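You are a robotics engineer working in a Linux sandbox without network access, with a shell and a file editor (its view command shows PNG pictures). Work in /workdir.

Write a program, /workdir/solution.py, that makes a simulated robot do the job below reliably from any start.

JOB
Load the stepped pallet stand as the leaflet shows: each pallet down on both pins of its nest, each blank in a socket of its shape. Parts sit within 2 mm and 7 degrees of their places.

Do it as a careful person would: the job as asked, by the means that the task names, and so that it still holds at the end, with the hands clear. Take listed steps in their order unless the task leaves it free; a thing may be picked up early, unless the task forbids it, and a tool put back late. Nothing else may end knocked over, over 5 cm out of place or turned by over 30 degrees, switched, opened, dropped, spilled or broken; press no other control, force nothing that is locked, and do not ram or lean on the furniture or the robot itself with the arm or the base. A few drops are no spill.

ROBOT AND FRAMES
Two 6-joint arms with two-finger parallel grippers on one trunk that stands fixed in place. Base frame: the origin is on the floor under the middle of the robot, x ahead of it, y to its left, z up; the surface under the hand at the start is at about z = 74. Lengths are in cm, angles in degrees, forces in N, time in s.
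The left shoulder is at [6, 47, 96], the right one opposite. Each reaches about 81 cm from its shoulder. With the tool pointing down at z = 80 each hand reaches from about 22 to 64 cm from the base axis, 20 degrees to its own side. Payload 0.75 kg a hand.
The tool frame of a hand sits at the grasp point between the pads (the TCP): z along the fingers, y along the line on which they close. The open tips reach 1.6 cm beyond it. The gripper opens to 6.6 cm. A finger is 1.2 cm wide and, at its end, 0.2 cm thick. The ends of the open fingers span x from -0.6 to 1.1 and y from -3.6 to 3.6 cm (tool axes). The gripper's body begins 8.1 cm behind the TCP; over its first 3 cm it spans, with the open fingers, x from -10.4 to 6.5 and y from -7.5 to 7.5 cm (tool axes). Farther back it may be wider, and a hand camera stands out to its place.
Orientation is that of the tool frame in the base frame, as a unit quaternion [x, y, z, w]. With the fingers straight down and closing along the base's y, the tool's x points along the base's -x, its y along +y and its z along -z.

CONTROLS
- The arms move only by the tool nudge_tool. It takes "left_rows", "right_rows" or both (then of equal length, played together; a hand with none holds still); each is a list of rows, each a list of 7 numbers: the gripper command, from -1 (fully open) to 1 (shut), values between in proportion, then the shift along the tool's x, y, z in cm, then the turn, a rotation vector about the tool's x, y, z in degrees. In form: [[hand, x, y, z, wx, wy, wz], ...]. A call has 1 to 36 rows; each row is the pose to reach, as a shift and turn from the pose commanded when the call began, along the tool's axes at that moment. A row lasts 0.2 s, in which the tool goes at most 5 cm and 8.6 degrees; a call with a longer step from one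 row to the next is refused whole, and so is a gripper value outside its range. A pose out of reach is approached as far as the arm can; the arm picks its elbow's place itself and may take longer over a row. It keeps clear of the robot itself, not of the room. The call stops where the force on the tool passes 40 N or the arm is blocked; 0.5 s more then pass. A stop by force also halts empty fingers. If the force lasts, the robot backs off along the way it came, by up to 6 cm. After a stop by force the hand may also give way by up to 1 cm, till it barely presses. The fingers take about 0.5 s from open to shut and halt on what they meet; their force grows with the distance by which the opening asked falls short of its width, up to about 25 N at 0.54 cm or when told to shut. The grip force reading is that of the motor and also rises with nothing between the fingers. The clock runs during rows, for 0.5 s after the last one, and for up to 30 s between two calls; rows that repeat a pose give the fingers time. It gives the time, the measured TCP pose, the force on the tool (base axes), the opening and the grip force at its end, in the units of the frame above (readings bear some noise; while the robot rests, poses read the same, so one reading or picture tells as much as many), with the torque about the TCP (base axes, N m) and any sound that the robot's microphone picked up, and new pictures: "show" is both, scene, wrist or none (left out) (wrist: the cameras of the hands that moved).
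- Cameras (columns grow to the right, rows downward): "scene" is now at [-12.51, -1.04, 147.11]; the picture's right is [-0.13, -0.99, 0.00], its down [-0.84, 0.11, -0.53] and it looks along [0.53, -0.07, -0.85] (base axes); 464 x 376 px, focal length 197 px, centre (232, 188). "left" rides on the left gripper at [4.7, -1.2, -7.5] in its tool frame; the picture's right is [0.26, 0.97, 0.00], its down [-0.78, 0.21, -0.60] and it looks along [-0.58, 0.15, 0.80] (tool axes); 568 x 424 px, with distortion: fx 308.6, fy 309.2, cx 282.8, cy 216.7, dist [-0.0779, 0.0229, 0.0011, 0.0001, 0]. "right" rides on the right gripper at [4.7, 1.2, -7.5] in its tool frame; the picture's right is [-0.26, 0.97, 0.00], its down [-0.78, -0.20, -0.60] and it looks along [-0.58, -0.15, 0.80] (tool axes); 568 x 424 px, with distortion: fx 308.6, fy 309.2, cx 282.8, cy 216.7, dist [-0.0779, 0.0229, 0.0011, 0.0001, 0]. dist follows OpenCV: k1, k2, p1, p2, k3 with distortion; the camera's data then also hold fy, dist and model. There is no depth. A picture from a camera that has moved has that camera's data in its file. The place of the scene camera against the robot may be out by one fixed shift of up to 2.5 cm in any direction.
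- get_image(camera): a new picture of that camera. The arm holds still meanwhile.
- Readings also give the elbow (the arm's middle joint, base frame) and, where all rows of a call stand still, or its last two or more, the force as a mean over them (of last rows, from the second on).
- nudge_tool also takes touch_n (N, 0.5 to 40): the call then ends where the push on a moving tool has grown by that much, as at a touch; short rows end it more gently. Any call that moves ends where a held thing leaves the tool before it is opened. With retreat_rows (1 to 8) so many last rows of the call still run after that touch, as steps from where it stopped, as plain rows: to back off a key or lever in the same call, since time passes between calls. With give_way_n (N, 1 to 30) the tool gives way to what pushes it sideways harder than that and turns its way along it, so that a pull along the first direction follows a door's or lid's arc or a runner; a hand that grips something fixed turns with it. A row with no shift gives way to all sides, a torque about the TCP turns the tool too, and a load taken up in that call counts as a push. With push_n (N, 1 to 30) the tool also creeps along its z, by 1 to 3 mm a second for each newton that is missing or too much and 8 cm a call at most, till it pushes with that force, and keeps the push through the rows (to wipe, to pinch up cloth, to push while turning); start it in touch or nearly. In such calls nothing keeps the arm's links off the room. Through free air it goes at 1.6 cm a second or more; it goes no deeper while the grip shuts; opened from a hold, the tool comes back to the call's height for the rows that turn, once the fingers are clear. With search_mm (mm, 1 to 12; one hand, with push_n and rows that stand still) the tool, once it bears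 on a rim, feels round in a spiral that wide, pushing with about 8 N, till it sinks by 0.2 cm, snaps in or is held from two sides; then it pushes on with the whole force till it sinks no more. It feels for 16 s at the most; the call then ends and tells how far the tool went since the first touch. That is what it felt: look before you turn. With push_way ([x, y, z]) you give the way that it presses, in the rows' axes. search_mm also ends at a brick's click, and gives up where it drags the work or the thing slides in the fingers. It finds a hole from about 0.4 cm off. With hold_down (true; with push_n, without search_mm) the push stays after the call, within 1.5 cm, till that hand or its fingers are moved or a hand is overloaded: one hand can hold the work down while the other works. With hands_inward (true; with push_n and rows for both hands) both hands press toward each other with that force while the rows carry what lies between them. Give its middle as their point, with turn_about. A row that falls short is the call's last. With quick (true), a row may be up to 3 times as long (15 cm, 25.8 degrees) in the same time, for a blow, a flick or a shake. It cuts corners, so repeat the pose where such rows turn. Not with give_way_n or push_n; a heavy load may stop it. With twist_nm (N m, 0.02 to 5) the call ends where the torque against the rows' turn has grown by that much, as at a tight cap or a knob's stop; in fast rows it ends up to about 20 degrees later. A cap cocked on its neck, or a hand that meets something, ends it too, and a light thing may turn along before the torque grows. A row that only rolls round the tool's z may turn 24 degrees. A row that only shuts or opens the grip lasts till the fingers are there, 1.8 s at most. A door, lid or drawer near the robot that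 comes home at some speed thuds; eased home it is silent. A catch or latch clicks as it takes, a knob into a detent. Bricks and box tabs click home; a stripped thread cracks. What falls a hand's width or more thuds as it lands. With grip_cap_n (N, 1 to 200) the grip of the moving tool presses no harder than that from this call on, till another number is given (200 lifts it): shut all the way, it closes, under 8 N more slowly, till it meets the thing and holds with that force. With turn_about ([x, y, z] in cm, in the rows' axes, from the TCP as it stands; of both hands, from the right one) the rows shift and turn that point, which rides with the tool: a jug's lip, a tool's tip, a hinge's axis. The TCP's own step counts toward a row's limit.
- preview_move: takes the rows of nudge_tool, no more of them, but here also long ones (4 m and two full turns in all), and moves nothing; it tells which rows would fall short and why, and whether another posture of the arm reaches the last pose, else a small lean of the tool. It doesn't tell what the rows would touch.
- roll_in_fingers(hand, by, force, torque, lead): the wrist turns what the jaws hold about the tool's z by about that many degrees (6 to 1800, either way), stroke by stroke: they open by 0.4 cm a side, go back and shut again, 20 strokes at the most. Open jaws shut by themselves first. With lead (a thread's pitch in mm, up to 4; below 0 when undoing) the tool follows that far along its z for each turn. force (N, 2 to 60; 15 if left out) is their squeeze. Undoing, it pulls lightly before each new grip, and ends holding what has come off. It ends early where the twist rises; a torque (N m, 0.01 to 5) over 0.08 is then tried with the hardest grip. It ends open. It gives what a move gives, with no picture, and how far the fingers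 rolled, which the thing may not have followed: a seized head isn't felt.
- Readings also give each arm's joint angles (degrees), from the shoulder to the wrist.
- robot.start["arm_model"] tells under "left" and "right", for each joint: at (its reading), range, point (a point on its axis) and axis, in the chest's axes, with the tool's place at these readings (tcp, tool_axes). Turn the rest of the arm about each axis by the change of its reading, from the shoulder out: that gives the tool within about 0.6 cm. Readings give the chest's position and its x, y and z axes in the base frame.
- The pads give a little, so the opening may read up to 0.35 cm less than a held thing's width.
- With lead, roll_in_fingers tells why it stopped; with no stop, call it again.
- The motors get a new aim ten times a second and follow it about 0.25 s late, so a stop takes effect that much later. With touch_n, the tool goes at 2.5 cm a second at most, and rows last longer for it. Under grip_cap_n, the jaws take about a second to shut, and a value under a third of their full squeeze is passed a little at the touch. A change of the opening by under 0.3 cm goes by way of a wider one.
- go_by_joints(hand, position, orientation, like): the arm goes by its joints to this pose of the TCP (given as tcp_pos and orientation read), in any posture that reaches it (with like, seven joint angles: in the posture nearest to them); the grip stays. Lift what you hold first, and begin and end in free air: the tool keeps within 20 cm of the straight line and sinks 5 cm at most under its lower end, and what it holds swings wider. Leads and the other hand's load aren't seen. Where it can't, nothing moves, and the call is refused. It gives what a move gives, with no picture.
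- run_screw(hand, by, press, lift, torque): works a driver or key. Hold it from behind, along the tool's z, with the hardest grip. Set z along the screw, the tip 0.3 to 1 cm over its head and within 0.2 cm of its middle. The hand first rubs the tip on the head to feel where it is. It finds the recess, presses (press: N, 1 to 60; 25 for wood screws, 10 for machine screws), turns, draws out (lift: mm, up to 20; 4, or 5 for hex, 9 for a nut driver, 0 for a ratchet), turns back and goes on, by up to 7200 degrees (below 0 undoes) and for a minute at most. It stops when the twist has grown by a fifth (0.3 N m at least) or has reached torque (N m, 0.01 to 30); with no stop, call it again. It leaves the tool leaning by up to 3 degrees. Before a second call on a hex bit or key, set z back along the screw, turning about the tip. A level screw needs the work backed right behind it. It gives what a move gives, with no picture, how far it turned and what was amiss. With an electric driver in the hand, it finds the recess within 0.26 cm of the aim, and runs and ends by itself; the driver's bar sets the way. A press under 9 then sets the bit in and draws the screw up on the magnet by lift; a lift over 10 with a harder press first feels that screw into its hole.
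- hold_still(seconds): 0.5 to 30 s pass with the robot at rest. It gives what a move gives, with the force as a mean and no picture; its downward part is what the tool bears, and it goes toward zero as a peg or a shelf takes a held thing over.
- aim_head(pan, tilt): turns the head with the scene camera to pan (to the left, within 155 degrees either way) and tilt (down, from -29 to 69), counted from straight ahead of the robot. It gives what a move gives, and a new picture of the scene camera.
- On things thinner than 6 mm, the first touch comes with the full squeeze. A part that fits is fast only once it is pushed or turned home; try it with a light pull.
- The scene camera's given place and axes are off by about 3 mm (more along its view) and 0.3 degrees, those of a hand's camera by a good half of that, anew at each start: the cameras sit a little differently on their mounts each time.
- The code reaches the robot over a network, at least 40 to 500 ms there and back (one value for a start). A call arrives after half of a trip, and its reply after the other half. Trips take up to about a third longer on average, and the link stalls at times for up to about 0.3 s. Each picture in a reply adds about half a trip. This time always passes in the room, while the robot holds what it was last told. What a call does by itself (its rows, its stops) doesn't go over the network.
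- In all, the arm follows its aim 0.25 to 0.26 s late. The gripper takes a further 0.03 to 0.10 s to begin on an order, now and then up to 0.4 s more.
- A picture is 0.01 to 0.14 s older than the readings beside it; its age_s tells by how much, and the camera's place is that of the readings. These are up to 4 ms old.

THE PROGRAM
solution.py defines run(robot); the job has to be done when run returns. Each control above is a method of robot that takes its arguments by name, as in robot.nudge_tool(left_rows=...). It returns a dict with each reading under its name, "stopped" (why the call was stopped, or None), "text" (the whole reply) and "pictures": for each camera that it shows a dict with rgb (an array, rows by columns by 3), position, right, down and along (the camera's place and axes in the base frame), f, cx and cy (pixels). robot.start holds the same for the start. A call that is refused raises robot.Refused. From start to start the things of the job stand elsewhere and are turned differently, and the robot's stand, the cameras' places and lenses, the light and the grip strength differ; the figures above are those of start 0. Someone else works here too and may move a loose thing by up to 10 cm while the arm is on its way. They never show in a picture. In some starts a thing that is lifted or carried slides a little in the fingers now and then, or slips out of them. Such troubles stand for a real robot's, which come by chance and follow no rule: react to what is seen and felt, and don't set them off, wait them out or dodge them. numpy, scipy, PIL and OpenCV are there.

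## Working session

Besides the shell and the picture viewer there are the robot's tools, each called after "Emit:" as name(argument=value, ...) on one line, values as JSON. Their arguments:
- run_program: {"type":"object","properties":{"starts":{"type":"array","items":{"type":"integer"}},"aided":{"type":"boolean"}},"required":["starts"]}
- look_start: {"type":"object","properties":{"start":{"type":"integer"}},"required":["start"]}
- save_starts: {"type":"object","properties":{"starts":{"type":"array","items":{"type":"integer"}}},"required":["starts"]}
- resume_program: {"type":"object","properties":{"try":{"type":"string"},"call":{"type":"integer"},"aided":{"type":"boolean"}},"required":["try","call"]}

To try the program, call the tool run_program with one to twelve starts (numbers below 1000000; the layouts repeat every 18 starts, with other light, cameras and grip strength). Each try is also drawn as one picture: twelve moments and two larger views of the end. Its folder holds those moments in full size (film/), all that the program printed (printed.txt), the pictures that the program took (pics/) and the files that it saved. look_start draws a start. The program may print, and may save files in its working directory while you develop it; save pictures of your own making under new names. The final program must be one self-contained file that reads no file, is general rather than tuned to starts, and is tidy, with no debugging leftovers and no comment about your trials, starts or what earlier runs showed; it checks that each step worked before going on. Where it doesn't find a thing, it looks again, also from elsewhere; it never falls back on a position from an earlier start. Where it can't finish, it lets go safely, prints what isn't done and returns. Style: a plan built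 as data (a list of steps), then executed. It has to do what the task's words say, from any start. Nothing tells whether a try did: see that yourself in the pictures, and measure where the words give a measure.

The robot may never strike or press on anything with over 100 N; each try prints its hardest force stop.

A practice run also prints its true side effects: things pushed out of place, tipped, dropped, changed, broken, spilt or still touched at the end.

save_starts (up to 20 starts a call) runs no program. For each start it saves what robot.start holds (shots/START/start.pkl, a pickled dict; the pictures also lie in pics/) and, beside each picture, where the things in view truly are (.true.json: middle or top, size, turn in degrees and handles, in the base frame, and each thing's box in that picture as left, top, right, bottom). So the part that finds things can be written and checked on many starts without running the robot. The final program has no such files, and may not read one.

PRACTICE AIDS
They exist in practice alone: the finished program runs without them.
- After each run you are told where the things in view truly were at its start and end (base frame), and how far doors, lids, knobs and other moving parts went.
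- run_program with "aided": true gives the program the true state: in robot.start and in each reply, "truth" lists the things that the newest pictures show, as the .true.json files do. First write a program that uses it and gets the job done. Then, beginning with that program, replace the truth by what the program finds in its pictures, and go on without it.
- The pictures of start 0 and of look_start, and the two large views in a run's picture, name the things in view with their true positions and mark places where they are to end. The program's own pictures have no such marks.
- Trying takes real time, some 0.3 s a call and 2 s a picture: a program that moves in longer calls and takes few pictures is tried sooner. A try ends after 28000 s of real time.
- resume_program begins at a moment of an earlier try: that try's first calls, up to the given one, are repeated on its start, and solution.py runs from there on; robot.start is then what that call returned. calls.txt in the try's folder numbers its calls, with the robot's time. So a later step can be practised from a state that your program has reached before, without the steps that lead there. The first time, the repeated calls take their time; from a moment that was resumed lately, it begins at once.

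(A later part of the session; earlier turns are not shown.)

```bash
cd /workdir; cat src/00_head.py src/50_parts.py src/55_world.py
```

```text
"""Loads the stepped pallet stand as its leaflet shows.

Lengths are in cm; a pose is a 4 x 4 matrix.  The arms' readings only bring a
hand near its work.  The last millimetres are steered by fitting models of the
held part and of its seat to one and the same picture of the hand's camera.
"""
import contextlib
import itertools
from collections import namedtuple

import cv2
import numpy as np
from scipy.optimize import least_squares
from scipy.spatial import ConvexHull
from scipy.spatial.transform import Rotation
# ------------------------------------------------------------------ finding the parts

Find = namedtuple("Find", "pose merit seen")
GREYS = ("steel", "aluminium")
CHART_CELL = 0.5
CHART = np.stack(np.meshgrid(np.arange(14, 92, CHART_CELL), np.arange(-118, 90, CHART_CELL), indexing="ij"), axis=-1)


def attitudes(kind, tilts, step):
    """Turns of a part about the upright, from each of some tilts, without those that look alike."""
    chosen = []
    for tilt, yaw in itertools.product(tilts, np.arange(0, 360, step)):
        frame = pose(turn=yaw * Z) @ tilt
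        alike = np.einsum("aij,bij->ab", frame @ kind.twins, np.reshape(chosen, (-1, 4, 4)))
        if alike.max(initial=0) < 2 + 2 * np.cos(np.radians(0.7 * step)) and not (
                kind.is_round and yaw and abs(frame[2, 2]) > 0.99):
            chosen.append(frame)
    return chosen


ANY_TILT = [pose(turn=tilt * X) @ pose(turn=spin * Z) for tilt in range(0, 181, 30)
            for spin in np.linspace(0, 180, 1 + round(5 * np.sin(np.radians(tilt))), endpoint=False)]
ATTITUDES = {name: [attitudes(kind, kind.rests[:1], 12), attitudes(kind, kind.rests[1:], 15),
                    attitudes(kind, ANY_TILT, 30)] for name, kind in KINDS.items()}


class Glance:
    """One picture, searched for parts.

    things are the shapes and poses of all that may hide a part, and support is what a part may lie on.
    """

    def __init__(self, view, camera, things, support):
        self.view, self.camera, self.support = view, camera, support
        self.back = inverse(camera)
        self.others = [(shape, self.back @ place) for shape, place in things]
        self.masks = colour_masks(view)
        clutter = view.covered(carry(place, corners) for shape, place in self.others for corners in shape.corners)
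        self.open = view.free & ~widened(clutter, 3)
        plain = self.open & ~widened(np.any(list(self.masks.values()), axis=0), 2)
        grey = blurred(view.rgb.mean(axis=2), 1)
        neutral = np.indices(grey[::4, ::4].shape).sum(axis=0) % 2 * 255
        width = np.clip(int(1.8 * view.focal[0] / (camera[2, 3] - support.bench)), 12, 40)
        usual = cv2.medianBlur(np.where(plain[::4, ::4], grey[::4, ::4], neutral).astype(np.uint8), 2 * width + 1)
        self.shade = np.where(plain, np.log((grey + 4) / (cv2.resize(usual, tuple(view.size)) + 4.0)), 0)
        self.masks.update(steel=self.shade < -0.28, aluminium=self.shade > 0.15)

    def from_above(self, height):
        """The pixels of the chart's cells at some height over the bench, and which are seen well."""
        cells = np.dstack([CHART, np.full(CHART.shape[:2], self.support.bench + height)])
        seen = carry(self.back, cells)
        pixels = self.view.pixels(seen).astype(np.float32)
        steep = self.camera[2, 3] - cells[..., 2] > 0.5 * norm(seen)
        return pixels, steep & (norm(seen) < 56) & (seen[..., 2] > 4) & self.view.shows(pixels)

    def seeds(self):
        """Kinds and pixels where the colours hint at a part, the clearest first."""
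        pixels, seen = self.from_above(2)
        hints = {**self.masks, "steel": np.clip(-self.shade / 0.7, 0, 1.3), "aluminium": np.clip(self.shade / 0.4, 0, 1)}
        seeds = []
        for name, hint in hints.items():
            flat = cv2.remap(hint.astype(np.float32), pixels, None, cv2.INTER_LINEAR) * seen
            strength = blurred(flat, 1.7) - blurred(flat, 5) if KINDS[name].is_blank else blurred(flat, 3.5)
            for cell in np.argwhere((strength > 0.25) & (strength >= cv2.dilate(strength, disc(5)))):
                seeds.append((strength[tuple(cell)], name, pixels[tuple(cell)]))
        return [seed[1:] for seed in sorted(seeds, key=lambda seed: -seed[0])]

    def patch(self, name, place):
        return self.view.covered(carry(self.back @ place, corners) for corners in KINDS[name].shape.corners)

    def in_view(self, name, place):
        """The share of a part that the picture would show."""
        kind = KINDS[name]
        points = carry(self.back @ place, kind.shape.points[::4])
        seen = (points[:, 2] > 3) & self.view.shows(self.view.pixels(points))
        for shape, frame in self.others:
            seen[seen] = ~shape.hides(carry(inverse(frame), points[seen]), inverse(frame)[:3, 3], -0.15)
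        return seen.mean()

    def clarity(self, point):
        """How well the picture shows a place: 1 from half a metre straight above."""
        link = self.camera[:3, 3] - point
        return 50 / norm(link) * np.sqrt(max(unit(link)[2], 0))

    def judge(self, name, fit):
        """Adds to a fit's edges how well the colours fill its outline, and no more than that."""
        kind, place = KINDS[name], self.camera @ fit.pose
        whole = inner = self.patch(name, place)
        if name == "aluminium":
            inner = self.view.covered([carry(fit.pose, kind.corners[np.argsort(kind.corners @ place[2, :3])[4:]])])
        scale = self.view.focal[0] / max(fit.pose[2, 3], 8)
        known = self.open if name in GREYS else self.view.free
        inner, ring = inner & known, widened(whole, 2 + 0.5 * scale) & ~widened(whole, 1 + 0.15 * scale) & known
        if inner.sum() < 20 or ring.sum() < 20:
            return Find(place, 0.0, 0.0)
        inside, outside = self.tell_apart(name, inner, ring)
        around = np.argwhere(ring) - np.argwhere(whole).mean(axis=0)
        spill = 2 * max(np.mean(outside & (around @ way > 0)) for way in polygon(1, 8))
        merit = fit.share + inside.mean() - spill - self.stray(kind, fit.pose, inner, scale)
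        if name == "steel":  # it has the colour of shadows, so its edges count for more
            merit += (fit.share - 0.6 + spill) / 2
        self.terms = getattr(self, 'terms', []) + [(merit, fit.share, inside.mean(), spill, fit.share + inside.mean() - spill - merit)]  # DEV
        return Find(place, merit, self.in_view(name, place))

    def tell_apart(self, name, inner, ring):
        """Which pixels within an outline, and which around it, look like the part."""
        if name not in GREYS:
            glare = (self.shade[inner] > 0.3) & (name == "brass") & (self.masks[name][inner].mean() > 0.15)
            return self.masks[name][inner] | glare, self.masks[name][ring]
        brighter = np.mean(self.shade[inner]) - np.median(self.shade[ring])
        plausible = brighter > 0.15 if name == "aluminium" else self.shade[inner].mean() < -0.05
        inside, outside = self.view.tone[inner], self.view.tone[ring]
        swatches = [np.array([band.mean(axis=0) for band in np.array_split(tones[tones.sum(axis=1).argsort()], 3)])
                    for tones in (inside, outside)]
        own, other = (norm(np.vstack([inside, outside])[:, None] - swatch).min(axis=1) for swatch in swatches)
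        return np.split((own + 2 < other) & plausible, [len(inside)])

    def stray(self, kind, frame, inner, scale):
        """How much of the edges inside a part's outline its model does not account for."""
        columns, rows = np.rint(self.view.outline(kind.shape, frame)[1]).astype(int).T
        drawn = np.zeros(inner.shape, bool)
        drawn[rows, columns] = True
        strength = sum(np.square(slope[inner]).sum(axis=1) for slope in self.view.slopes)
        strength = np.square(strength / (strength + 25))
        return strength[~widened(drawn, 1.5 + 0.13 * scale)[inner]].sum() / (strength.sum() + 1)

    def resting(self, kind, frame, pixel):
        """The pose, turned like frame, in which a part seen at a pixel lies on its support."""
        ray = self.camera[:3, 3] + np.arange(5, 80, 0.05)[:, None] * (self.view.rays(pixel) @ self.camera[:3, :3].T)
        offset = frame[:3, :3] @ kind.middle
        middle = ray[(ray[:, 2] - offset[2] - kind.depth(frame) < self.support.under(ray)).argmax()]
        return moved(frame, middle - offset - frame[:3, 3])

    def refine(self, name, place, flat):
        """Fits a part from a guess: as lying flat on its support, or else as it may."""
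        frame = self.back @ place
        first = np.clip(0.45 * self.view.focal[0] / max(frame[2, 3], 5), 4, 10)
        slack = (0.6, 0.6, 0.25, 0.5, 0.5, 15) if flat else (0.6, 0.6, 0.6, 15, 15, 15)
        fit = self.view.fit(KINDS[name].shape, frame, slack, (first, 3, 2), self.others, axes=place[:3, :3])
        return self.judge(name, fit)

    def follow(self, name, place, span=1.2):
        """Finds a part again near where it was."""
        flat = is_flat(KINDS[name], place)
        matches = self.view.search(KINDS[name].shape, [self.back @ place], span, self.others)
        if not matches:
            return Find(place, 0.0, 0.0)
        spot = on_level(self.view, self.camera, self.view.pixels(matches[0][:3, 3]), place[2, 3])[0]
        return self.refine(name, moved(levelled(KINDS[name], place) if flat else place, spot - place[:3, 3]), flat)

    def pinpoint(self, name, place):
        """Fits the outline of a part that is close by and about where it is thought to be."""
        slack = (0.4, 0.4, 0.12, 0.3, 0.3, 8) if is_flat(KINDS[name], place) else (0.4, 0.4, 0.4, 6, 6, 6)
        fit = self.view.fit(KINDS[name].contour, self.back @ place, slack, (6, 3, 2), self.others, axes=place[:3, :3])
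        return fit._replace(pose=self.camera @ fit.pose)

    def identify(self, name, pixel):
        """The best pose for a part near a pixel: upright, else on a side, else leaning."""
        kind, best = KINDS[name], Find(None, 0.0, 0.0)
        for stage, frames in enumerate(ATTITUDES[name]):
            guesses = [self.back @ self.resting(kind, frame, pixel) for frame in frames]
            for match in self.view.search(kind.shape, guesses, 0.5 + 0.4 * kind.radius, self.others)[:2 + 2 * stage]:
                place = self.resting(kind, self.camera @ match, self.view.pixels(carry(match, kind.middle)))
                find = self.refine(name, place, stage < 2)
                find = find._replace(merit=find.merit - (0, 0.08, 0.3)[stage])
                best = max(best, find, key=lambda find: find.merit)
            hopeless = stage > 0 and (best.seen < 0.85 or name in GREYS and best.merit < 1)
            if best.merit > (1.65, 1.35, 0)[stage] or hopeless:
                break
        return best


def levelled(kind, place):
    """The pose turned about its origin onto the nearest side on which the part lies flat."""
    ups = np.array([rest @ twin for rest in kind.rests for twin in kind.twins])[:, 2, :3]
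    if kind.is_round:
        ups = np.array([Z, -Z, unit(place[2, :3] * (1, 1, 0))])
    up = place[:3, :3] @ ups[(ups @ place[2, :3]).argmax()]
    return moved(place, turn=unit(np.cross(up, Z)) * np.degrees(np.arccos(min(up[2], 1))))


def is_flat(kind, place):
    return norm(gap(place, levelled(kind, place))[1]) < 7
# ------------------------------------------------------------------ what is where

class Part:
    """A pallet or a blank.  nest is set once it is seated; proof grows with each good sight of it."""

    def __init__(self, name, place):
        self.name, self.kind, self.pose = name, KINDS[name], place
        self.nest, self.proof, self.clarity = None, 0.0, 0.0

    @property
    def middle(self):
        return carry(self.pose, self.kind.middle)


class World:
    """All that the pictures have shown of the bench."""

    CREDIBLE, SURE = 0.95, 0.3

    def __init__(self, calibration):
        self.calibration = calibration
        self.parts, self.board, self.tray = [], None, None
        self.grain = np.zeros(CHART.shape[:2], complex)
        self.looks = np.zeros(CHART.shape[:2])
        self.bare = np.zeros(CHART.shape[:2], bool)
        self.trodden = np.zeros(CHART.shape[:2], bool)  # where parts have stood
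        self.mishaps = []  # poses of a hand at which something went wrong

    @property
    def stand(self):
        return self.calibration.stand

    @property
    def bench(self):
        return self.stand[2, 3]

    def loose(self, name=None):
        return [part for part in self.parts if part.nest is None and name in (None, part.name)]

    def sure(self, name=None):
        return [part for part in self.loose(name) if part.proof >= self.SURE]

    def seat(self, kind, nest):
        """Where a part belongs, in the stand's frame."""
        return nest_pose(*nest) @ pose((PLATE + BLANK_HEIGHT / 2) * kind.is_blank * Z)

    def place_of(self, part):
        return part.pose if part.nest is None else self.stand @ self.seat(part.kind, part.nest)

    def on_stand(self, part):
        return STAND.distance(carry(inverse(self.stand), [part.middle]) * (1, 1, 0) + Z)[0] < 0

    def seated(self, name, nest):
        return next((part for part in self.parts if (part.name, part.nest) == (name, nest)), None)

    def loaded_stand(self):
        """The shape of the stand with all that is seated on it."""
        shape = Shape().join(STAND, np.zeros(3))
        for part in self.parts:
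            if part.nest:
                shape.join(part.kind.shape, self.seat(part.kind, part.nest)[:3, 3])
        return shape

    def floors(self):
        solids = [carry(self.stand, corners) for corners in STAND.corners if np.ptp(corners[:, 0]) > 1]
        if self.tray is not None:
            solids.append(carry(self.tray, at_height(oblong(*TRAY_HALF), TRAY_FLOOR)))
        return solids

    def relief(self, without=(), layers=0):
        """The heights of things; with layers, as if every nest held a pallet (1) and a blank as well (2)."""
        if not any(self.calibration.sights.values()):
            return Relief(self.bench + 16, [])
        things = [(STAND, self.stand), (TRAY, self.tray)]
        things += [(part.kind.shape, self.place_of(part)) for part in self.parts
                   if part not in without and part.proof > 0.15]
        solids = [carry(place, corners) for shape, place in things if place is not None for corners in shape.corners]
        loads = (at_height(oblong(4.3, 3), PALLET_HEIGHT + 0.6), at_height(oblong(2, 2.2), PLATE + BLANK_HEIGHT + 0.6))
        solids += [carry(self.stand @ nest_pose(*nest), load) for nest in NESTS for load in loads[:layers]]
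        if self.board is None:
            solids += [carry(self.stand, box((19 + z / 2, 55), (-35, 35), (z,))) for z in range(2, 30, 2)]
        else:
            solids += [carry(self.board @ BOARD_FACE, box((0, BOARD_WIDTH), (y, y + 1), (0,))) for y in range(31)]
        return Relief(self.bench, [PLATFORM] + self.floors() + solids)

    def glance(self, view, camera):
        hidden = [PLATFORM] + ([] if self.board is None else [carry(self.board, BOARD.corners[0])])
        view.free = view.free & ~widened(view.covered(carry(inverse(camera), corners) for corners in hidden), 3)
        return Glance(view, camera, [(self.loaded_stand(), self.stand)], Relief(self.bench, self.floors()))

    def update(self, glance, wanted=KINDS):
        """Checks the known parts against a picture and adds those of the wanted kinds that are new."""
        taken = np.zeros(glance.open.shape, bool)
        for part in self.parts:
            if part.nest:
                taken |= glance.patch(part.name, self.place_of(part))
        missed = []
        for part in sorted(self.loose(), key=lambda part: -part.proof):
            seen = glance.in_view(part.name, part.pose)
            if seen < 0.3 or glance.clarity(part.middle) < 0.7:
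                continue
            find = glance.follow(part.name, part.pose)
            patch = glance.patch(part.name, find.pose)
            if find.merit > (1.45 if seen > 0.8 else 0.9) and taken[patch].sum() < 0.5 * patch.sum():
                self.confirm(part, find, glance)
                taken |= patch
            elif seen > 0.8:
                missed.append((part, find))
        seeds = [(part.name, glance.view.pixels(carry(glance.back, part.middle)), find) for part, find in missed]
        seeds += [(name, pixel, Find(None, 0.0, 0.0)) for name, pixel in glance.seeds() if name in wanted]
        near, finds = widened(taken, 5), []
        for name, pixel, find in seeds:
            if not near[tuple(np.clip(pixel, 0, glance.view.size - 1).astype(int)[::-1])]:
                finds.append((name, max(find, glance.identify(name, pixel), key=lambda find: find.merit)))
        missed = [part for part, _ in missed]
        for name, find in sorted(finds, key=lambda entry: -entry[1].merit):
            if find.merit < self.CREDIBLE or find.seen < 0.7:
                continue
            patch = glance.patch(name, find.pose)
            if taken[patch].sum() < 0.3 * patch.sum():
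                taken |= patch
                part = self.adopt(name, find.pose)
                self.confirm(part, find, glance)
                missed = [other for other in missed if other is not part]
        for part in missed:
            if not taken[glance.patch(part.name, part.pose)].any():
                part.proof, part.clarity = min(part.proof, 0.5) - 0.2, 0.0
        self.parts = [part for part in self.parts if part.proof > 0]
        self.chart(glance)

    def adopt(self, name, place):
        """The known part that lies about there, or else a new one."""
        new = Part(name, place)
        for part in self.loose(name):
            if norm(part.middle - new.middle) < part.kind.radius:
                return part
        self.parts.append(new)
        return new

    def confirm(self, part, find, glance):
        clarity = glance.clarity(part.middle) * find.seen ** 2 * (find.merit - 0.8)
        if clarity > 0.8 * part.clarity:
            part.pose, part.clarity = part.kind.nearest_twin(find.pose, part.pose), clarity
        part.proof += max(find.merit - 1.15, 0.02 * find.merit) * find.seen ** 2
        if part.proof > self.SURE:
            self.trodden |= norm(CHART - part.middle[:2]) < part.kind.radius + 1.5

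    def chart(self, glance):
        """Notes where the bench shows edges at the height of the tray's rim, and where it is bare."""
        pixels, seen = glance.from_above(TRAY_RIM)
        seen &= cv2.remap(glance.open.astype(np.uint8), pixels, None, cv2.INTER_NEAREST) > 0
        seen = ~widened(~seen, 1)
        grain = grain_of(cv2.remap(blurred(glance.view.tone, 1.2), pixels, None, cv2.INTER_LINEAR), 9)
        self.grain += seen * grain
        self.looks += seen
        shade = cv2.remap(glance.shade.astype(np.float32), pixels, None, cv2.INTER_LINEAR)
        self.bare |= seen & (abs(grain) < 0.3) & (abs(shade) < 0.2)

    def find_tray(self):
        grain = (self.grain / np.maximum(self.looks, 1)).astype(np.complex64)
        blanks = np.median([part.middle[:2] for part in self.parts if part.kind.is_blank] + [self.stand[:2, 3]], axis=0)
        half, matches = int(norm(TRAY_HALF) / CHART_CELL) + 2, []
        for yaw in np.arange(-90, 90, 1.5):
            turned = pose(turn=yaw * Z)
            cells = np.rint(carry(turned, TRAY.points)[:, :2] / CHART_CELL).astype(int) + half
            ways = carry(turned, TRAY.ways)
            rim = np.zeros((2 * half + 1,) * 2, np.complex64)
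            rim[tuple(cells.T)] = np.square(ways[:, 0] - 1j * ways[:, 1]) / len(cells)
            score = sum(cv2.filter2D(np.ascontiguousarray(half_of(grain)), -1, np.ascontiguousarray(half_of(rim)),
                                     borderType=cv2.BORDER_CONSTANT) for half_of in (np.real, np.imag))
            score = blurred(score, 1) * (norm(CHART - blanks) < 30)
            cell = np.unravel_index(score.argmax(), score.shape)
            matches.append((score[cell], pose((*CHART[cell], self.bench)) @ turned))
        score, tray = max(matches, key=lambda match: match[0])
        self.tray_score = score  # DEV
        self.tray = tray if score > 0.3 else None

    def spots(self, part, shoulders, count=8):
        """Free places for a part, among the other parts and within easy reach from some shoulders."""
        free = np.zeros(self.bare.shape, np.uint8)
        cv2.fillConvexPoly(free, cv2.convexHull(np.argwhere(self.trodden)[:, ::-1].astype(np.int32)), 1)
        relief = self.relief(without=[part])
        heights = relief.under(CHART)
        free &= (self.bare | self.trodden) & (heights < self.bench + TRAY_FLOOR + 0.05)
        elbow_room, head_room = (cv2.distanceTransform(mask.astype(np.uint8), cv2.DIST_L2, 5) * CHART_CELL
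                                 for mask in (free, heights < self.bench + 4))
        cost = sum(np.maximum(abs(norm(CHART - shoulder[:2]) - 46), 7) for shoulder in shoulders)
        cost += 0.1 * norm(CHART - part.middle[:2]) - 2 * np.minimum(elbow_room, 8) - np.minimum(head_room, 11)
        cost[elbow_room < part.kind.radius + 0.8] = np.inf
        spots = []
        while len(spots) < count and cost.min() < np.inf:
            cell = np.unravel_index(cost.argmin(), cost.shape)
            spots.append(np.r_[CHART[cell], heights[cell]])
            cost[norm(CHART - CHART[cell]) < 5] = np.inf
        return spots
```

```bash
cd /workdir; cat src/60_grasp.py src/70_scout.py
```

```text
# ------------------------------------------------------------------ choosing grasps

Grasp = namedtuple("Grasp", "tool width cost")  # tool is the tool's pose in the part's frame
Move = namedtuple("Move", "cost arm grasp opening goal")  # goal is the part's pose while it is held there
PAD = TIP - 0.3 * Z
PITCHES = (0, 10, 20, 30, 37.5, 45, 52.5, 60, 75, 90, 127.5, 135, 142.5, 160, 180)
ASKEW = unit(np.array([way for way in itertools.product((-1, 0, 1), repeat=3) if any(way)]))
TRANSFER = 10.0


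def grasps_of(kind):
    """The ways to hold a part, short of those that its symmetry adds."""
    grasps, pinch = [], FINGERS_DOWN @ pose(-PAD)
    for bearing, width, low, high, cost in kind.holds:
        by_plate = width == BY_PLATE[1]
        for pitch in {wrap(sign * pitch) for pitch in PITCHES for sign in (-1, 1)}:
            if abs(pitch) > (180 if by_plate else 90 if kind.is_blank else 53):
                continue
            sine, cosine = np.sin(np.radians(pitch)), np.cos(np.radians(pitch))
            inset = 0.3 + 0.5 * abs(sine * cosine) + 0.3 * abs(cosine)
            level = low + inset if cosine > 0.4 else (low + high) / 2
            contacts = [(-0.35 * sine ** 3 * kind.is_blank, level, 0)]
            if by_plate and 25 < abs(pitch) < 100:
                contacts.append((1.8 * np.sign(pitch), level, 3.6))
            if kind.is_blank and cosine > 0.4:
                contacts.append((contacts[0][0], 1.2, 3.6))
            grasps += [Grasp(pose(turn=(bearing - 90) * Z) @ pose((x, 0, z), pitch * Y) @ pinch, width, cost + extra)
                       for x, z, extra in contacts]
    if kind.is_blank:
        grasps += [Grasp(pose(turn=bearing * Z) @ pose(turn=90 * X) @ pose(back * Z) @ pinch, BLANK_HEIGHT, 1 + 5 * back)
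                   for bearing in range(0, 720 // len(kind.twins), 10) for back in (0, 0.6)]
    else:
        grasps += [Grasp(pose((PIN_OFFSET, side, PLATE / 2), bearing * Z) @ pose(turn=90 * X) @ pinch, PLATE, 3)
                   for side, bearings in ((-1.2, range(15, 76, 15)), (1.2, range(90, 166, 15))) for bearing in bearings]
    return grasps


GRASPS = {name: grasps_of(kind) for name, kind in KINDS.items()}


def strain(arm, tools):
    """How awkward each pose is for the arm by itself; infinite where it is out of the question."""
    lean, slant = np.degrees(np.arccos(np.clip(-tools[..., 2, 2], -1, 1))), abs(tools[..., 2, 1])
    leeway = arm.leeway(tools)
    cost = (lean / 32) ** 2 + 12 * slant + 3 * np.maximum(1 - leeway / 16, 0) ** 2
    return np.where((leeway > 2) & (lean < 63) & (slant < 0.4), cost, np.inf)


def crowding(arm, tools, width, relief):
    """The cost of the lack of room at each pose, and the opening with which the fingers best go there."""
    cost, opening = np.full(len(tools), np.inf), np.full(len(tools), width + 0.8)
    for play, costs in ((1.8, (np.inf, 3.5, 0.3, 0)), (0.8, (np.inf, 6, 2.5, 2.5))):
        left = np.flatnonzero(cost > 3)
        new = np.array(costs)[relief.room(arm, tools[left], width + play)]
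        opening[left[new < cost[left]]] = width + play
        cost[left] = np.minimum(cost[left], new)
    return cost, opening


class Planner:
    """Finds the cheapest chain of grasps, with stops on the bench, that takes a part to its seat."""

    def __init__(self, world, arms, part, relief):
        self.world, self.arms, self.part, self.relief = world, arms, part, relief
        self.ways = list(itertools.product(arms, GRASPS[part.name]))
        self.places, self.to_go, self.costs = np.zeros((0, 4, 4)), np.zeros(0), np.zeros((len(self.ways), 0))
        self.has_seat = self.has_stops = False

    def options(self, arm, grasp, places, tries=24, slop=0):
        """For each place: the cost of holding the part there, the symmetry used, and the fingers' opening."""
        twins = self.part.kind.twins
        tools = places[:, None] @ (twins @ grasp.tool)
        cost, opening = strain(arm, tools), np.zeros(tools.shape[:2])
        for mishap in self.world.mishaps:
            alike = np.einsum("...ij,ij", tools[..., :3, :3], mishap[:3, :3]) > 2.9
            cost += (norm(tools[..., :3, 3] - mishap[:3, 3]) < 3) * (1 + 4 * alike)
        cost[cost.argsort(axis=1).argsort(axis=1) >= tries] = np.inf
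        able = np.isfinite(cost)
        if able.any():
            extra, opening[able] = crowding(arm, tools[able], grasp.width + 0.03 * slop, self.relief)
            cost[able] += extra
        best = cost.argmin(axis=1)
        return cost.min(axis=1), twins[best], opening[np.arange(len(places)), best]

    def table(self, places, tries=24, slop=0):
        return np.array([self.options(arm, grasp, places, tries, slop)[0] for arm, grasp in self.ways])

    def aim_at(self, nest):
        self.places, self.to_go = self.world.stand @ [self.world.seat(self.part.kind, nest)], np.zeros(1)
        self.costs = self.table(self.places) + [[2 * grasp.cost] for _, grasp in self.ways]
        self.has_seat = True

    def allow_stops(self):
        """Adds places on the bench: as stops on the way to the seat, or as ends if there is none."""
        kind, end = self.part.kind, self.places[0] if self.has_seat else self.world.stand
        shoulders = [min((arm.linkage.shoulder for arm in self.arms), key=lambda shoulder: norm(shoulder - place[:3, 3]))
                     for place in (self.part.pose, end)]
        upright = tilt_of(kind.nearest_twin(self.part.pose, np.eye(4))) < 20
        frames = attitudes(kind, kind.rests[:1 if upright else None], 22.5)
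        stops = np.array([moved(frame, spot + kind.depth(frame) * Z) for spot in self.world.spots(self.part, shoulders)
                          for frame in frames])
        if self.has_stops or not len(stops):
            return
        self.has_stops = True
        self.places = np.concatenate([self.places, stops])
        self.costs = np.hstack([self.costs, self.table(stops, 3)])
        self.to_go = np.r_[self.to_go, 5 * (abs(stops[:, 2, 2]) < 0.9) + (np.inf if self.has_seat else 0)]
        for _ in range(3):
            self.to_go = np.minimum(self.to_go, (self.costs + self.onward()[:, None]).min(axis=0))

    def onward(self):
        """For each way to hold the part, the cost of getting it from the hand to its end."""
        return (self.costs + self.to_go).min(axis=1, initial=np.inf) + [TRANSFER + grasp.cost for _, grasp in self.ways]

    def first_move(self, slop=0):
        """The best way to take the part; with slop, one in which the closing fingers turn it by so many degrees."""
        middle, tipping = self.part.middle, 0.7 if self.part.kind.is_blank else 0.35
        turns = np.unique(slop * ASKEW * (tipping, tipping, 1), axis=0)
        places = np.array([pose(middle, turn) @ pose(-middle) @ self.part.pose for turn in turns])
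        totals = self.table(places, slop=slop) + self.onward()[:, None]
        way, place = np.unravel_index(totals.argmin(), totals.shape)
        arm, grasp = self.ways[way]
        _, twins, openings = self.options(arm, grasp, places[[place]], slop=slop)
        return Move(totals.min(), arm, grasp._replace(tool=twins[0] @ grasp.tool), openings[0], places[place])

    def next_move(self, arm, grasp):
        """Where best to put the part as it is held now, and whether that is its seat."""
        shift, turn = gap(inverse(grasp.tool), arm.hold)
        slid = norm(shift) > 0.45 or norm(turn) > 4
        grasp = grasp._replace(tool=inverse(arm.hold)) if slid else grasp
        while True:
            costs, twins, openings = self.options(arm, grasp, pose(0.3 * slid * Z) @ self.places)
            costs[:int(self.has_seat)] += 2 * grasp.cost
            costs += self.to_go
            if costs.min(initial=np.inf) < np.inf:
                best = costs.argmin()
                return Move(costs[best], arm, grasp, openings[best], self.places[best] @ twins[best]), best < self.has_seat
            count = len(self.places)
            self.allow_stops()
            if len(self.places) == count:
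                return None, False
# ------------------------------------------------------------------ looking around

BENCH_HEIGHT = 74.0


class Scout:
    """Takes the hands from place to place and keeps the world up to date with what they see."""

    def __init__(self, robot):
        self.robot = robot
        self.calibration = Calibration(BENCH_HEIGHT)
        self.world = World(self.calibration)
        self.arms = [Arm(robot, side, self.calibration) for side in ("right", "left")]
        self.lookouts = {arm: lookouts(arm, BENCH_HEIGHT) for arm in self.arms}
        self.parked, self.colours = set(), {}

    def go(self, arm, goal):
        load = carry(arm.hold, arm.load.kind.corners) if arm.load else np.zeros((0, 3))
        arm.follow(route(arm, goal, self.world.relief(layers=0 if arm.load else 2), load), 0.7 if arm.load else 1, 2)

    def park(self, arm):
        if arm not in self.parked:
            self.go(arm, pose(arm.linkage.shoulder * (1, 1.15, 1) + (24, 0, 4)) @ FINGERS_DOWN)
            self.parked.add(arm)

    def travel(self, arm, goal):
        """Brings one hand to a pose, with the other out of its way."""
        for other in self.arms:
            if other is not arm:
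                self.park(other)
        self.parked.discard(arm)
        self.go(arm, goal)

    def look(self, arm, picture=None):
        """Takes a picture; gives it, less what the hand holds, and the pose of the camera."""
        view = arm.view(picture)
        if arm.load:
            self.check_hold(arm, view)
            held = view.covered(carry(inverse(arm.mount) @ arm.hold, corners) for corners in arm.load.kind.shape.corners)
            view.free = view.free & ~widened(held, 4)
        fit = self.sight_stand(arm, view)
        camera = arm.camera if fit is None else self.world.stand @ inverse(fit.pose)
        trace("look", n=self.robot.n, side=arm.side, joints=arm.joints, camera=camera, believed=arm.camera, fit=fit and tuple(fit), mount=arm.mount, opening=arm.opening, load=arm.load and arm.load.name, hold=arm.hold, stand=self.world.stand, values=self.calibration.values, parts=[(p.name, p.pose, p.nest, p.proof) for p in self.world.parts], board=self.world.board, tray=self.world.tray)  # DEV
        log("  look", arm.side, *((fit.share, fit.count, np.r_[gap(arm.tool, camera @ inverse(arm.mount))]) if fit else ()))  # DEV
        return view, camera

    def sight_stand(self, arm, view):
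        """Fits the stand to a picture; a good sight of it also improves the calibration."""
        if len(self.calibration.sights[arm.side]) < 3:
            fit = find_stand(view, arm.camera, self.world.bench)
        else:
            expected = inverse(arm.camera) @ self.world.stand
            shape = self.world.loaded_stand()
            fit = view.fit(shape, expected, [0.3] * 3 + [0.5] * 3, (7, 4, 2))
            if fit.share < 0.55 or fit.count < 150:
                return None
        if fit and fit.count > 900 and not arm.touching and not arm.load:
            self.calibration.add(arm, fit)
        return fit

    def check_hold(self, arm, view):
        """Finds how the part lies in the fingers now, which is as before unless the picture shows otherwise."""
        kind, back = arm.load.kind, inverse(arm.mount)
        others = [(self.world.loaded_stand(), inverse(arm.camera) @ self.world.stand)]

        def settle(guess, anchor):
            slack = (0.12, 0.05, 0.12, 0.5, 0.5, 0.5)
            fit = view.fit(kind.contour, guess, slack, (5, 3, 2), others, anchor, arm.hold[:3, :3])
            return fit._replace(share=(fit.share + view.fit(kind.shape, fit.pose, [1e-3] * 6, (3,), others).share) / 2)

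        fit = settle(back @ arm.hold, back @ arm.taken)
        log("  hold", fit.share, fit.count, np.r_[gap(arm.taken, arm.mount @ fit.pose)], arm.opening)  # DEV
        if fit.share < (0.76 if kind.is_blank else 0.58):
            guesses = [back @ pose(PAD, swing * Y) @ pose(-PAD) @ arm.hold for swing in (0, -6, 6, -12, 12, -20, 20, -30, 30)]
            starts = [view.fit(kind.shape, guess, (0.5, 0.06, 0.5, 0.7, 8, 0.7), (10, 5, 3), others, guesses[0], arm.hold[:3, :3])
                      for guess in guesses[:1] + view.search(kind.shape, guesses, 1.0, others)[:3]]
            slid = max((settle(start.pose, start.pose) for start in starts), key=lambda fit: fit.share)
            doubt = 0.08 + 0.2 * norm(carry(arm.mount @ slid.pose @ inverse(arm.hold), PAD) - PAD)
            log("  SLID" if slid.share > fit.share + doubt else "  slid?", fit.share, slid.share, np.r_[gap(arm.taken, arm.mount @ slid.pose)])  # DEV
            if slid.share > fit.share + doubt:
                fit, arm.taken = slid, arm.mount @ slid.pose
        arm.hold = arm.mount @ fit.pose

    def glance(self, arm):
        return self.world.glance(*self.look(arm))

    def clear_lookouts(self, arm):
        return self.lookouts[arm][self.world.relief(layers=2).room(arm, self.lookouts[arm], arm.WIDEST) == 3]

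    def find_stand(self):
        for arm in self.arms:
            self.look(arm, self.robot.start["pictures"][arm.side])
        for x, arm, out in itertools.product((32, 44), self.arms, (25, 5, 45)):
            if any(self.calibration.sights.values()):
                return
            self.travel(arm, pose((x, out * np.sign(arm.linkage.shoulder[1]), BENCH_HEIGHT + 31)) @ FINGERS_DOWN)
            self.look(arm)
        raise Trouble("the stand is nowhere to be seen")

    def calibrate(self):
        """Looks at the stand with each hand from a few unlike postures."""
        self.arms.sort(key=lambda arm: norm(arm.linkage.shoulder - self.world.stand[:3, 3]))
        for arm in self.arms[::-1]:
            relief, sights, tried = self.world.relief(), self.calibration.sights[arm.side], [arm.joints]
            tools = self.clear_lookouts(arm)
            merit = np.sqrt(sharpness(arm, tools, carry(self.world.stand, SCREWS + 0.1 * Z), relief)).mean(axis=1)
            while len(sights) < 3:
                if len(tried) > 9:
                    raise Trouble(f"the {arm.side} hand does not see the stand well")
                novelty = norm((arm.linkage.angles(tools)[:, None] - tried) * (1, 1, 1, 1, 1, 0.4)).min(axis=1)
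                score = 10 * merit / merit.max() + np.minimum(novelty, 50) / 15 - 0.7 * effort(arm, tools)
                self.travel(arm, tools[score.argmax()])
                self.look(arm)
                tried.append(arm.joints)

    def read_leaflet(self):
        world, arm = self.world, self.arms[0]
        points = carry(world.stand, [(29 + 0.55 * z, y, z) for z in (2, 7) for y in range(-24, -5, 3)])
        tools = self.clear_lookouts(arm)
        facing = world.stand[:3, :3] @ unit(0.55 * Z - X)
        sharp = np.minimum(sharpness(arm, tools, points, Relief(world.bench, world.floors()), facing), 9)
        weights = np.ones(len(points))
        for _ in range(8):
            best = (sharp @ weights / weights.sum() - 0.3 * effort(arm, tools)).argmax()
            self.travel(arm, tools[best])
            reading = read_leaflet(*self.look(arm), world.bench)
            if reading:
                world.board, self.colours = reading
                return
            weights *= np.where(sharp[best] > 0, 0.3, 1)
            sharp[best] = 0
        raise Trouble("the leaflet cannot be read")

    def scan(self, points, weights, detail, least, finished=lambda: False, study=None):
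        """Looks at weighted points, with detail pixels to the cm, while a picture brings the least weight."""
        relief, outlooks = self.world.relief(), []
        for arm in self.arms:
            tools = self.clear_lookouts(arm)
            outlooks.append((arm, tools, sharpness(arm, tools, points, relief) > detail))
        while not finished():
            choices = []
            for arm, tools, seen in outlooks:
                gains = seen @ weights
                worth = np.where(gains >= least, gains, 0) / (4 + effort(arm, tools) + 3 * (arm in self.parked))
                choices.append((worth.max(), arm, tools[worth.argmax()], seen[worth.argmax()]))
            worth, arm, tool, seen = max(choices, key=lambda choice: choice[0])
            if not worth:
                return
            self.travel(arm, tool)
            if arm.opening < arm.WIDEST - 0.3:
                arm.jaws(arm.WIDEST)
            (study or self.world.update)(self.glance(arm))
            weights = weights * ~seen

    def ground(self):
        """Points just over the bench within the arms' reach, and how near each is to the stand."""
        cells = CHART[::6, ::6].reshape(-1, 2)
        reach = np.min([norm(cells - arm.linkage.shoulder[:2]) for arm in self.arms], axis=0)
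        cells = cells[(reach < 78) & (cells[:, 0] > PLATFORM[:, 0].max())]
        points = np.c_[cells, Relief(self.world.bench, self.world.floors()).under(cells) + 1.5]
        ahead, aside, _ = carry(inverse(self.world.stand), points).T
        return points, np.exp(-(ahead / 28) ** 4 - (aside / 58) ** 6)

    def missing(self):
        """The kinds of which not all parts are known for sure."""
        return [name for name in KINDS
                if sum(part.name == name and part.proof >= World.SURE for part in self.world.parts) < len(NESTS) // 3]

    def take_stock(self):
        points, nearness = self.ground()
        self.scan(points, nearness * (points[:, 2] < self.world.bench + 2), 6, 8)
        self.world.find_tray()
        self.search(KINDS)
        log("stock", [p.name[:2] + " %.1f" % p.proof for p in self.world.parts], self.world.tray_score)  # DEV

    def search(self, names, around=None):
        """Looks for missing parts: where one was last seen, at doubtful finds, then everywhere."""
        def found():
            return not set(names) & set(self.missing())

        points, nearness = self.ground()
        for detail in (8, 11):
            if around is not None and not found():
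                self.scan(points, np.exp(-0.5 * (norm((points - around)[:, :2]) / detail) ** 2), detail, 2, found)
            doubtful = [part.middle + Z for part in self.world.loose()
                        if part.name in self.missing() and part.proof < World.SURE]
            if doubtful and not found():
                self.scan(np.array(doubtful), np.ones(len(doubtful)), detail + 3, 1, found)
            if not found():
                self.scan(points, nearness + 0.1, detail, 60 / detail, found)
```

```bash
cd /workdir; cat src/80_loader.py src/90_run.py
```

```text
# ------------------------------------------------------------------ handling the parts

Aim = namedtuple("Aim", "foot shift turn")  # the middle of a held part's underside, and its way to its seat


def descent(shift):
    """Rows that make the sideways part of a shift at once, and go down slowly."""
    count = 3 + int(abs(shift[2]) / 0.25)
    return np.linspace(shift * (1, 1, 1 / count), shift, count)


class Loader:
    """Picks the parts up and seats them."""

    def __init__(self, scout):
        self.scout, self.world = scout, scout.world
        self.faults = (Trouble, scout.robot.Refused, ValueError, RuntimeError, cv2.error)
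        self.begun = None  # the part in work and the move that takes it

    def wanted(self, nest, is_blank):
        colour = self.scout.colours[nest]
        return BLANK_FOR[colour] if is_blank else colour

    def persist(self, stage):
        """Repeats a stage, and makes good what goes wrong in it, until it tells that all is done."""
        trouble = Trouble("the work makes no headway")
        for _ in range(16):
            try:
                self.recover()
                if stage():
                    return
            except self.faults as fault:
                trouble = fault
                log("TROUBLE", fault, "" if isinstance(fault, Trouble) else __import__("traceback").format_exc())  # DEV
        raise trouble

    def make_room(self):
        """Fetches out the parts that could not be reached past the loaded stand."""
        self.persist(lambda: not self.transfer([part for part in self.world.sure() if self.hemmed_in(part)]))

    def hemmed_in(self, part):
        relief = self.world.relief(self.world.loose(), 1 + part.kind.is_blank)
        return Planner(self.world, self.scout.arms, part, relief).table(part.pose[None]).min() == np.inf

    def load(self, nest, is_blank):
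        name = self.wanted(nest, is_blank)
        self.persist(lambda: self.world.seated(name, nest) or self.advance(name, nest))

    def advance(self, name, nest):
        """Takes a part of some kind one stage toward a nest, or else takes away what hinders that."""
        if not self.world.sure(name):
            self.scout.search([name])
        parts = self.world.sure(name) or sorted(self.world.loose(name), key=lambda part: part.proof)[-1:]
        urgent = [part for part in parts if self.world.on_stand(part) or self.hemmed_in(part)]
        neighbours = [other for other in self.world.sure()
                      if other.name != name and any(norm(other.middle - part.middle) < 10 for part in parts)]
        if not (self.transfer(urgent, nest) or self.transfer(parts, nest) or self.transfer(neighbours)):
            for part in parts:
                self.lose(part)
            raise Trouble(f"no {KINDS[name].name} can be taken")

    def choose(self, parts, nest):
        """The first move for the one of some parts that is best taken, and its planner."""
        planners = [Planner(self.world, self.scout.arms, part, self.world.relief([part])) for part in parts]
        for planner in planners if nest else ():
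            planner.aim_at(nest)
        if all(planner.first_move().cost > 17 for planner in planners):
            for planner in planners:
                planner.allow_stops()
        for slop in (0, 8, 16, 24) if planners else ():
            move, planner = min(((planner.first_move(slop), planner) for planner in planners), key=lambda pair: pair[0].cost)
            if move.cost < np.inf:
                log("PICK", planner.part.name, nest, move.arm.side, planner.part.middle, "cost", move.cost, "slop", slop, "width", move.grasp.width, "opening", move.opening, "lean", 180 - tilt_of(move.goal @ move.grasp.tool))  # DEV
                return move, planner
        return None, None

    def transfer(self, parts, nest=None):
        """Takes one of some parts toward a nest, or to a free place; tells whether it saw a way to."""
        move, planner = self.choose(parts, nest)
        if move:
            self.begun = planner.part, move
            if self.pick(planner.part, move):
                self.put(planner, move, nest)
            self.begun = None
        return bool(move)

    def recover(self):
        """After a trouble, gets the working hand clear and empty, and looks for the part anew."""
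        if not self.begun:
            return
        part, move = self.begun
        arm = move.arm
        if arm.load:
            arm.jaws(0)
        elif arm.opening > 0.3:
            arm.jaws(max(arm.opening + 0.5 * (arm.grip > 0.9), move.opening))
        arm.slide(raised(arm, arm.tool, 4), 0.25)
        if arm.load:
            self.put(Planner(self.world, self.scout.arms, part, self.world.relief()), move, None)
        else:
            self.lose(part)
        self.begun = None

    def lose(self, part):
        log("LOST", part.name, part.middle)  # DEV
        if part in self.world.parts:
            self.world.parts.remove(part)
        self.scout.search([part.name], part.middle)

    def mishap(self, move, what):
        self.world.mishaps.append(move.goal @ move.grasp.tool)
        return Trouble(what)

    def pick(self, part, move):
        """Takes a part up, unless a closer look shows that the move has to be planned anew."""
        arm, grasp, planned = move.arm, move.grasp, part.pose
        askew = inverse(planned) @ move.goal
        self.scout.travel(arm, raised(arm, move.goal @ grasp.tool, 6))
        arm.jaws(max(arm.opening, move.opening))
        glance, part.clarity = self.scout.glance(arm), 0.0
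        self.world.update(glance)
        shift, turn = gap(planned, part.pose)
        log("  hover", np.r_[shift, turn], part.clarity, glance.in_view(part.name, planned))  # DEV
        if not part.clarity and glance.in_view(part.name, planned) > 0.6 and glance.pinpoint(part.name, planned).share < 0.6:
            raise self.mishap(move, "the part is not where it was")
        if norm(shift) > 1.2 or norm(turn) > 12:
            return False
        tool = part.pose @ askew @ grasp.tool
        arm.set_opening(move.opening)
        arm.slide(raised(arm, tool, carry(part.pose, part.kind.corners)[:, 2].max() - carry(tool, TIP)[2] + 0.7
                         + abs(tool[2, 1]) * move.opening / 2), 0.25)
        glance = self.scout.glance(arm)
        if any(self.sits(part, nest, glance) for nest in NESTS if self.wanted(nest, part.kind.is_blank) == part.name):
            return False
        fit = max((glance.pinpoint(part.name, place) for place in (part.pose, glance.follow(part.name, part.pose).pose)),
                  key=lambda fit: fit.share)
        log("  close", np.r_[gap(part.pose, fit.pose)], fit.share, fit.count)  # DEV
        if fit.share < 0.45:
            raise self.mishap(move, "the part is not under the hand")
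        part.pose = levelled(part.kind, fit.pose) if is_flat(part.kind, fit.pose) else fit.pose
        if arm.lower(part.pose @ askew @ grasp.tool, 0.2) > 0.5:
            raise self.mishap(move, "the fingers met something")
        arm.jaws(0)
        log("  shut", arm.opening, np.r_[gap(arm.tool, part.pose @ askew @ grasp.tool)])  # DEV
        if abs(arm.opening + 0.1 - grasp.width) > 0.3:
            raise self.mishap(move, "the fingers did not close on the part")
        self.world.parts = [other for other in self.world.parts if other is not part]
        shift, turn = gap(inverse(grasp.tool), inverse(arm.tool) @ part.pose @ askew)
        arm.load = part
        arm.hold = arm.taken = moved(inverse(grasp.tool), shift * (1, 0, 1), turn * Y)
        arm.slide(raised(arm, arm.tool, 2.5), 0.3)
        return True

    def put(self, planner, taking, nest):
        """Seats the held part or sets it down; where it was, if there is no better place."""
        self.scout.look(taking.arm)
        move, is_seat = planner.next_move(taking.arm, taking.grasp)
        move = move or taking
        log("PUT", is_seat, move.goal[:3, 3], "cost", move.cost, "opening", move.opening, "lean", 180 - tilt_of(move.goal @ move.grasp.tool))  # DEV
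        if is_seat:
            self.insert(move, nest)
        else:
            self.set_down(move)

    def sight(self, arm, nest):
        """Looks at the held part and at its seat."""
        _, camera = self.scout.look(arm)
        kind, place = arm.load.kind, camera @ inverse(arm.mount) @ arm.hold
        seat = kind.nearest_twin(self.world.stand @ self.world.seat(kind, nest), place)
        foot = -kind.depth(seat) * seat[2, :3]
        aim = Aim(carry(place, foot), carry(seat, foot) - carry(place, foot), gap(place, seat)[1])
        log("  sight", aim.shift, aim.turn, arm.reply[arm.side + "_wrist_force"])  # DEV
        return aim

    def line_up(self, arm, nest, depth):
        """Brings the held part to just over the mouth of its seat."""
        aim = self.sight(arm, nest)
        for clearance in (0.9, 0.5, 0.35, 0.28, 0.22, 0.2):
            shift = aim.shift + (depth + clearance) * Z
            if norm(aim.turn) > 2 or norm(shift[:2]) > 0.4:
                arm.slide(pose(aim.foot + shift, aim.turn) @ pose(-aim.foot) @ arm.tool, 0.2)
            else:
                arm.creep(aim.foot, descent(np.minimum(shift, (9, 9, 0))), aim.turn)
            aim = self.sight(arm, nest)
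            if norm(aim.shift[:2]) < 0.065 and norm(aim.turn) < 2 and clearance < 0.6:
                break
        return aim

    def insert(self, move, nest):
        arm, part = move.arm, move.arm.load
        depth = PALLET_HEIGHT - PLATE if part.kind.is_blank else PIN_HEIGHT
        self.scout.travel(arm, raised(arm, move.goal @ move.grasp.tool, depth + 2))
        for attempt in range(4):
            aim = self.line_up(arm, nest, depth)
            floor = arm.tool[2, 3] + aim.shift[2]
            arm.creep(aim.foot, descent(aim.shift + (depth - 0.7) * Z), aim.turn)
            log("  entered", depth - (arm.tool[2, 3] - floor))  # DEV
            for radius in (0.12, 0.22, 0.32)[:2 + attempt]:
                if arm.tool[2, 3] - floor > depth - 0.35:
                    arm.creep(aim.foot, np.vstack([at_height(polygon(radius, 12), -0.1), -0.1 * Z]))
                    log("  WIGGLED", depth - (arm.tool[2, 3] - floor))  # DEV
            if arm.tool[2, 3] - floor < depth - 0.25:
                arm.creep(aim.foot, descent((floor - arm.tool[2, 3] - 0.25) * Z))
                log("  down", arm.tool[2, 3] - floor)  # DEV
                if self.sight(arm, nest).shift[2] > -0.35:
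                    break
            arm.slide(moved(arm.tool, (floor + depth + 1.5 - arm.tool[2, 3]) * Z), 0.15)
        else:
            raise self.mishap(move, "the part does not go down into its seat")
        self.release(move)
        if not self.sits(part, nest, self.scout.glance(arm)):
            raise self.mishap(move, "the part does not sit right")

    def sits(self, part, nest, glance):
        """Whether a picture shows a part down in a nest; if so, it counts as seated there."""
        seat = self.world.stand @ self.world.seat(part.kind, nest)
        if norm(gap(seat, part.pose)[0]) > 1.5 or self.world.seated(part.name, nest) not in (None, part):
            return False
        fit = glance.pinpoint(part.name, seat)
        shift, turn = gap(seat, part.kind.nearest_twin(fit.pose, seat))
        across = norm(np.cross(shift, unit(gap(glance.camera, seat)[0])))  # a picture tells little about distance
        log("  seated", np.r_[shift, turn], across, fit.share, fit.count)  # DEV
        if fit.share < 0.45 or across > 0.16 or norm(shift) > 0.4 or norm(turn) > 6:
            return False
        part.pose, part.nest, part.proof = seat, nest, 1.0
        self.world.parts += [part] * (part not in self.world.parts)
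        return True

    def release(self, move):
        arm, part = move.arm, move.arm.load
        part.pose, part.clarity, part.proof, arm.load = arm.tool @ arm.hold, 0.0, 1.0, None
        self.world.parts.append(part)
        arm.jaws(move.opening)
        clear = moved(arm.tool, 2.2 * Z)
        arm.follow(arm.linkage.angles(np.vstack([straight(arm.tool, clear), straight(clear, raised(arm, clear, 1.5))])), 0.25, 1)

    def set_down(self, move):
        arm, part = move.arm, move.arm.load
        self.scout.travel(arm, raised(arm, move.goal @ move.grasp.tool, 4))
        self.world.update(self.scout.glance(arm))
        if any(norm(other.middle - carry(move.goal, part.kind.middle)) < part.kind.radius + 1 for other in self.world.sure()):
            raise Trouble("the place is not free any more")
        short = arm.lower(moved(move.goal @ inverse(arm.hold), -0.3 * Z), 0.15)
        log("  lowered", short)  # DEV
        if short > 0.9:
            raise self.mishap(move, "the part does not come down on the bench")
        self.release(move)
        self.world.update(self.scout.glance(arm))

    def inspect(self):
        """Looks the whole stand over, and loads anew what is not seen to sit right."""
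        doubted = [part for part in self.world.parts if part.nest]

        def study(glance):
            doubted[:] = [part for part in doubted if not self.sits(part, part.nest, glance)]

        for detail in (10, 13, 16):
            if doubted:
                points = np.array([part.middle + 3.5 * Z for part in doubted])
                self.scout.scan(points, np.ones(len(points)), detail, 1, lambda: not doubted, study)
        log("DOUBTED", [(part.name, part.nest) for part in doubted])  # DEV
        for part in sorted(doubted, key=lambda part: part.kind.is_blank):
            nest, part.nest = part.nest, None
            self.load(nest, part.kind.is_blank)
# ------------------------------------------------------------------ the plan

Step = namedtuple("Step", "what action arguments", defaults=[()])


def plan(scout, loader):
    """The steps of the job: all pallets, then all blanks, each from the top step down."""
    steps = [Step("find the stand", scout.find_stand),
             Step("calibrate the arms", scout.calibrate),
             Step("read the leaflet", scout.read_leaflet),
             Step("find the parts", scout.take_stock)]
    for sort in ("pallet", "blank"):
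        steps.append(Step("fetch out hemmed-in parts", loader.make_room))
        steps += [Step(f"seat the {sort} of nest {'ABC'[row]}-{column + 1}", loader.load, ((row, column), sort == "blank"))
                  for row, column in NESTS[::-1]]
    steps.append(Step("inspect the stand", loader.inspect))
    return steps + [Step(f"withdraw the {arm.side} hand", scout.park, (arm,)) for arm in scout.arms]


def give_up(scout, loader):
    """Sets down what is held and takes the hands away, as far as that can be done."""
    for step in [Step("let go", loader.recover)] * 3 + [Step("withdraw", scout.park, (arm,)) for arm in scout.arms]:
        with contextlib.suppress(*loader.faults):
            step.action(*step.arguments)


def run(robot):
    cv2.setNumThreads(1)
    robot = _Rec(robot)  # DEV
    scout = Scout(robot)
    loader = Loader(scout)
    steps = plan(scout, loader)
    for done, step in enumerate(steps):
        log("STEP", step.what)  # DEV
        try:
            step.action(*step.arguments)
        except loader.faults as fault:
            log("FAILED", __import__("traceback").format_exc())  # DEV
            give_up(scout, loader)
            print(f"Stopped: {fault}. Not done: " + "; ".join(left.what for left in steps[done:]))
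            return
    print("The stand is loaded.")
```

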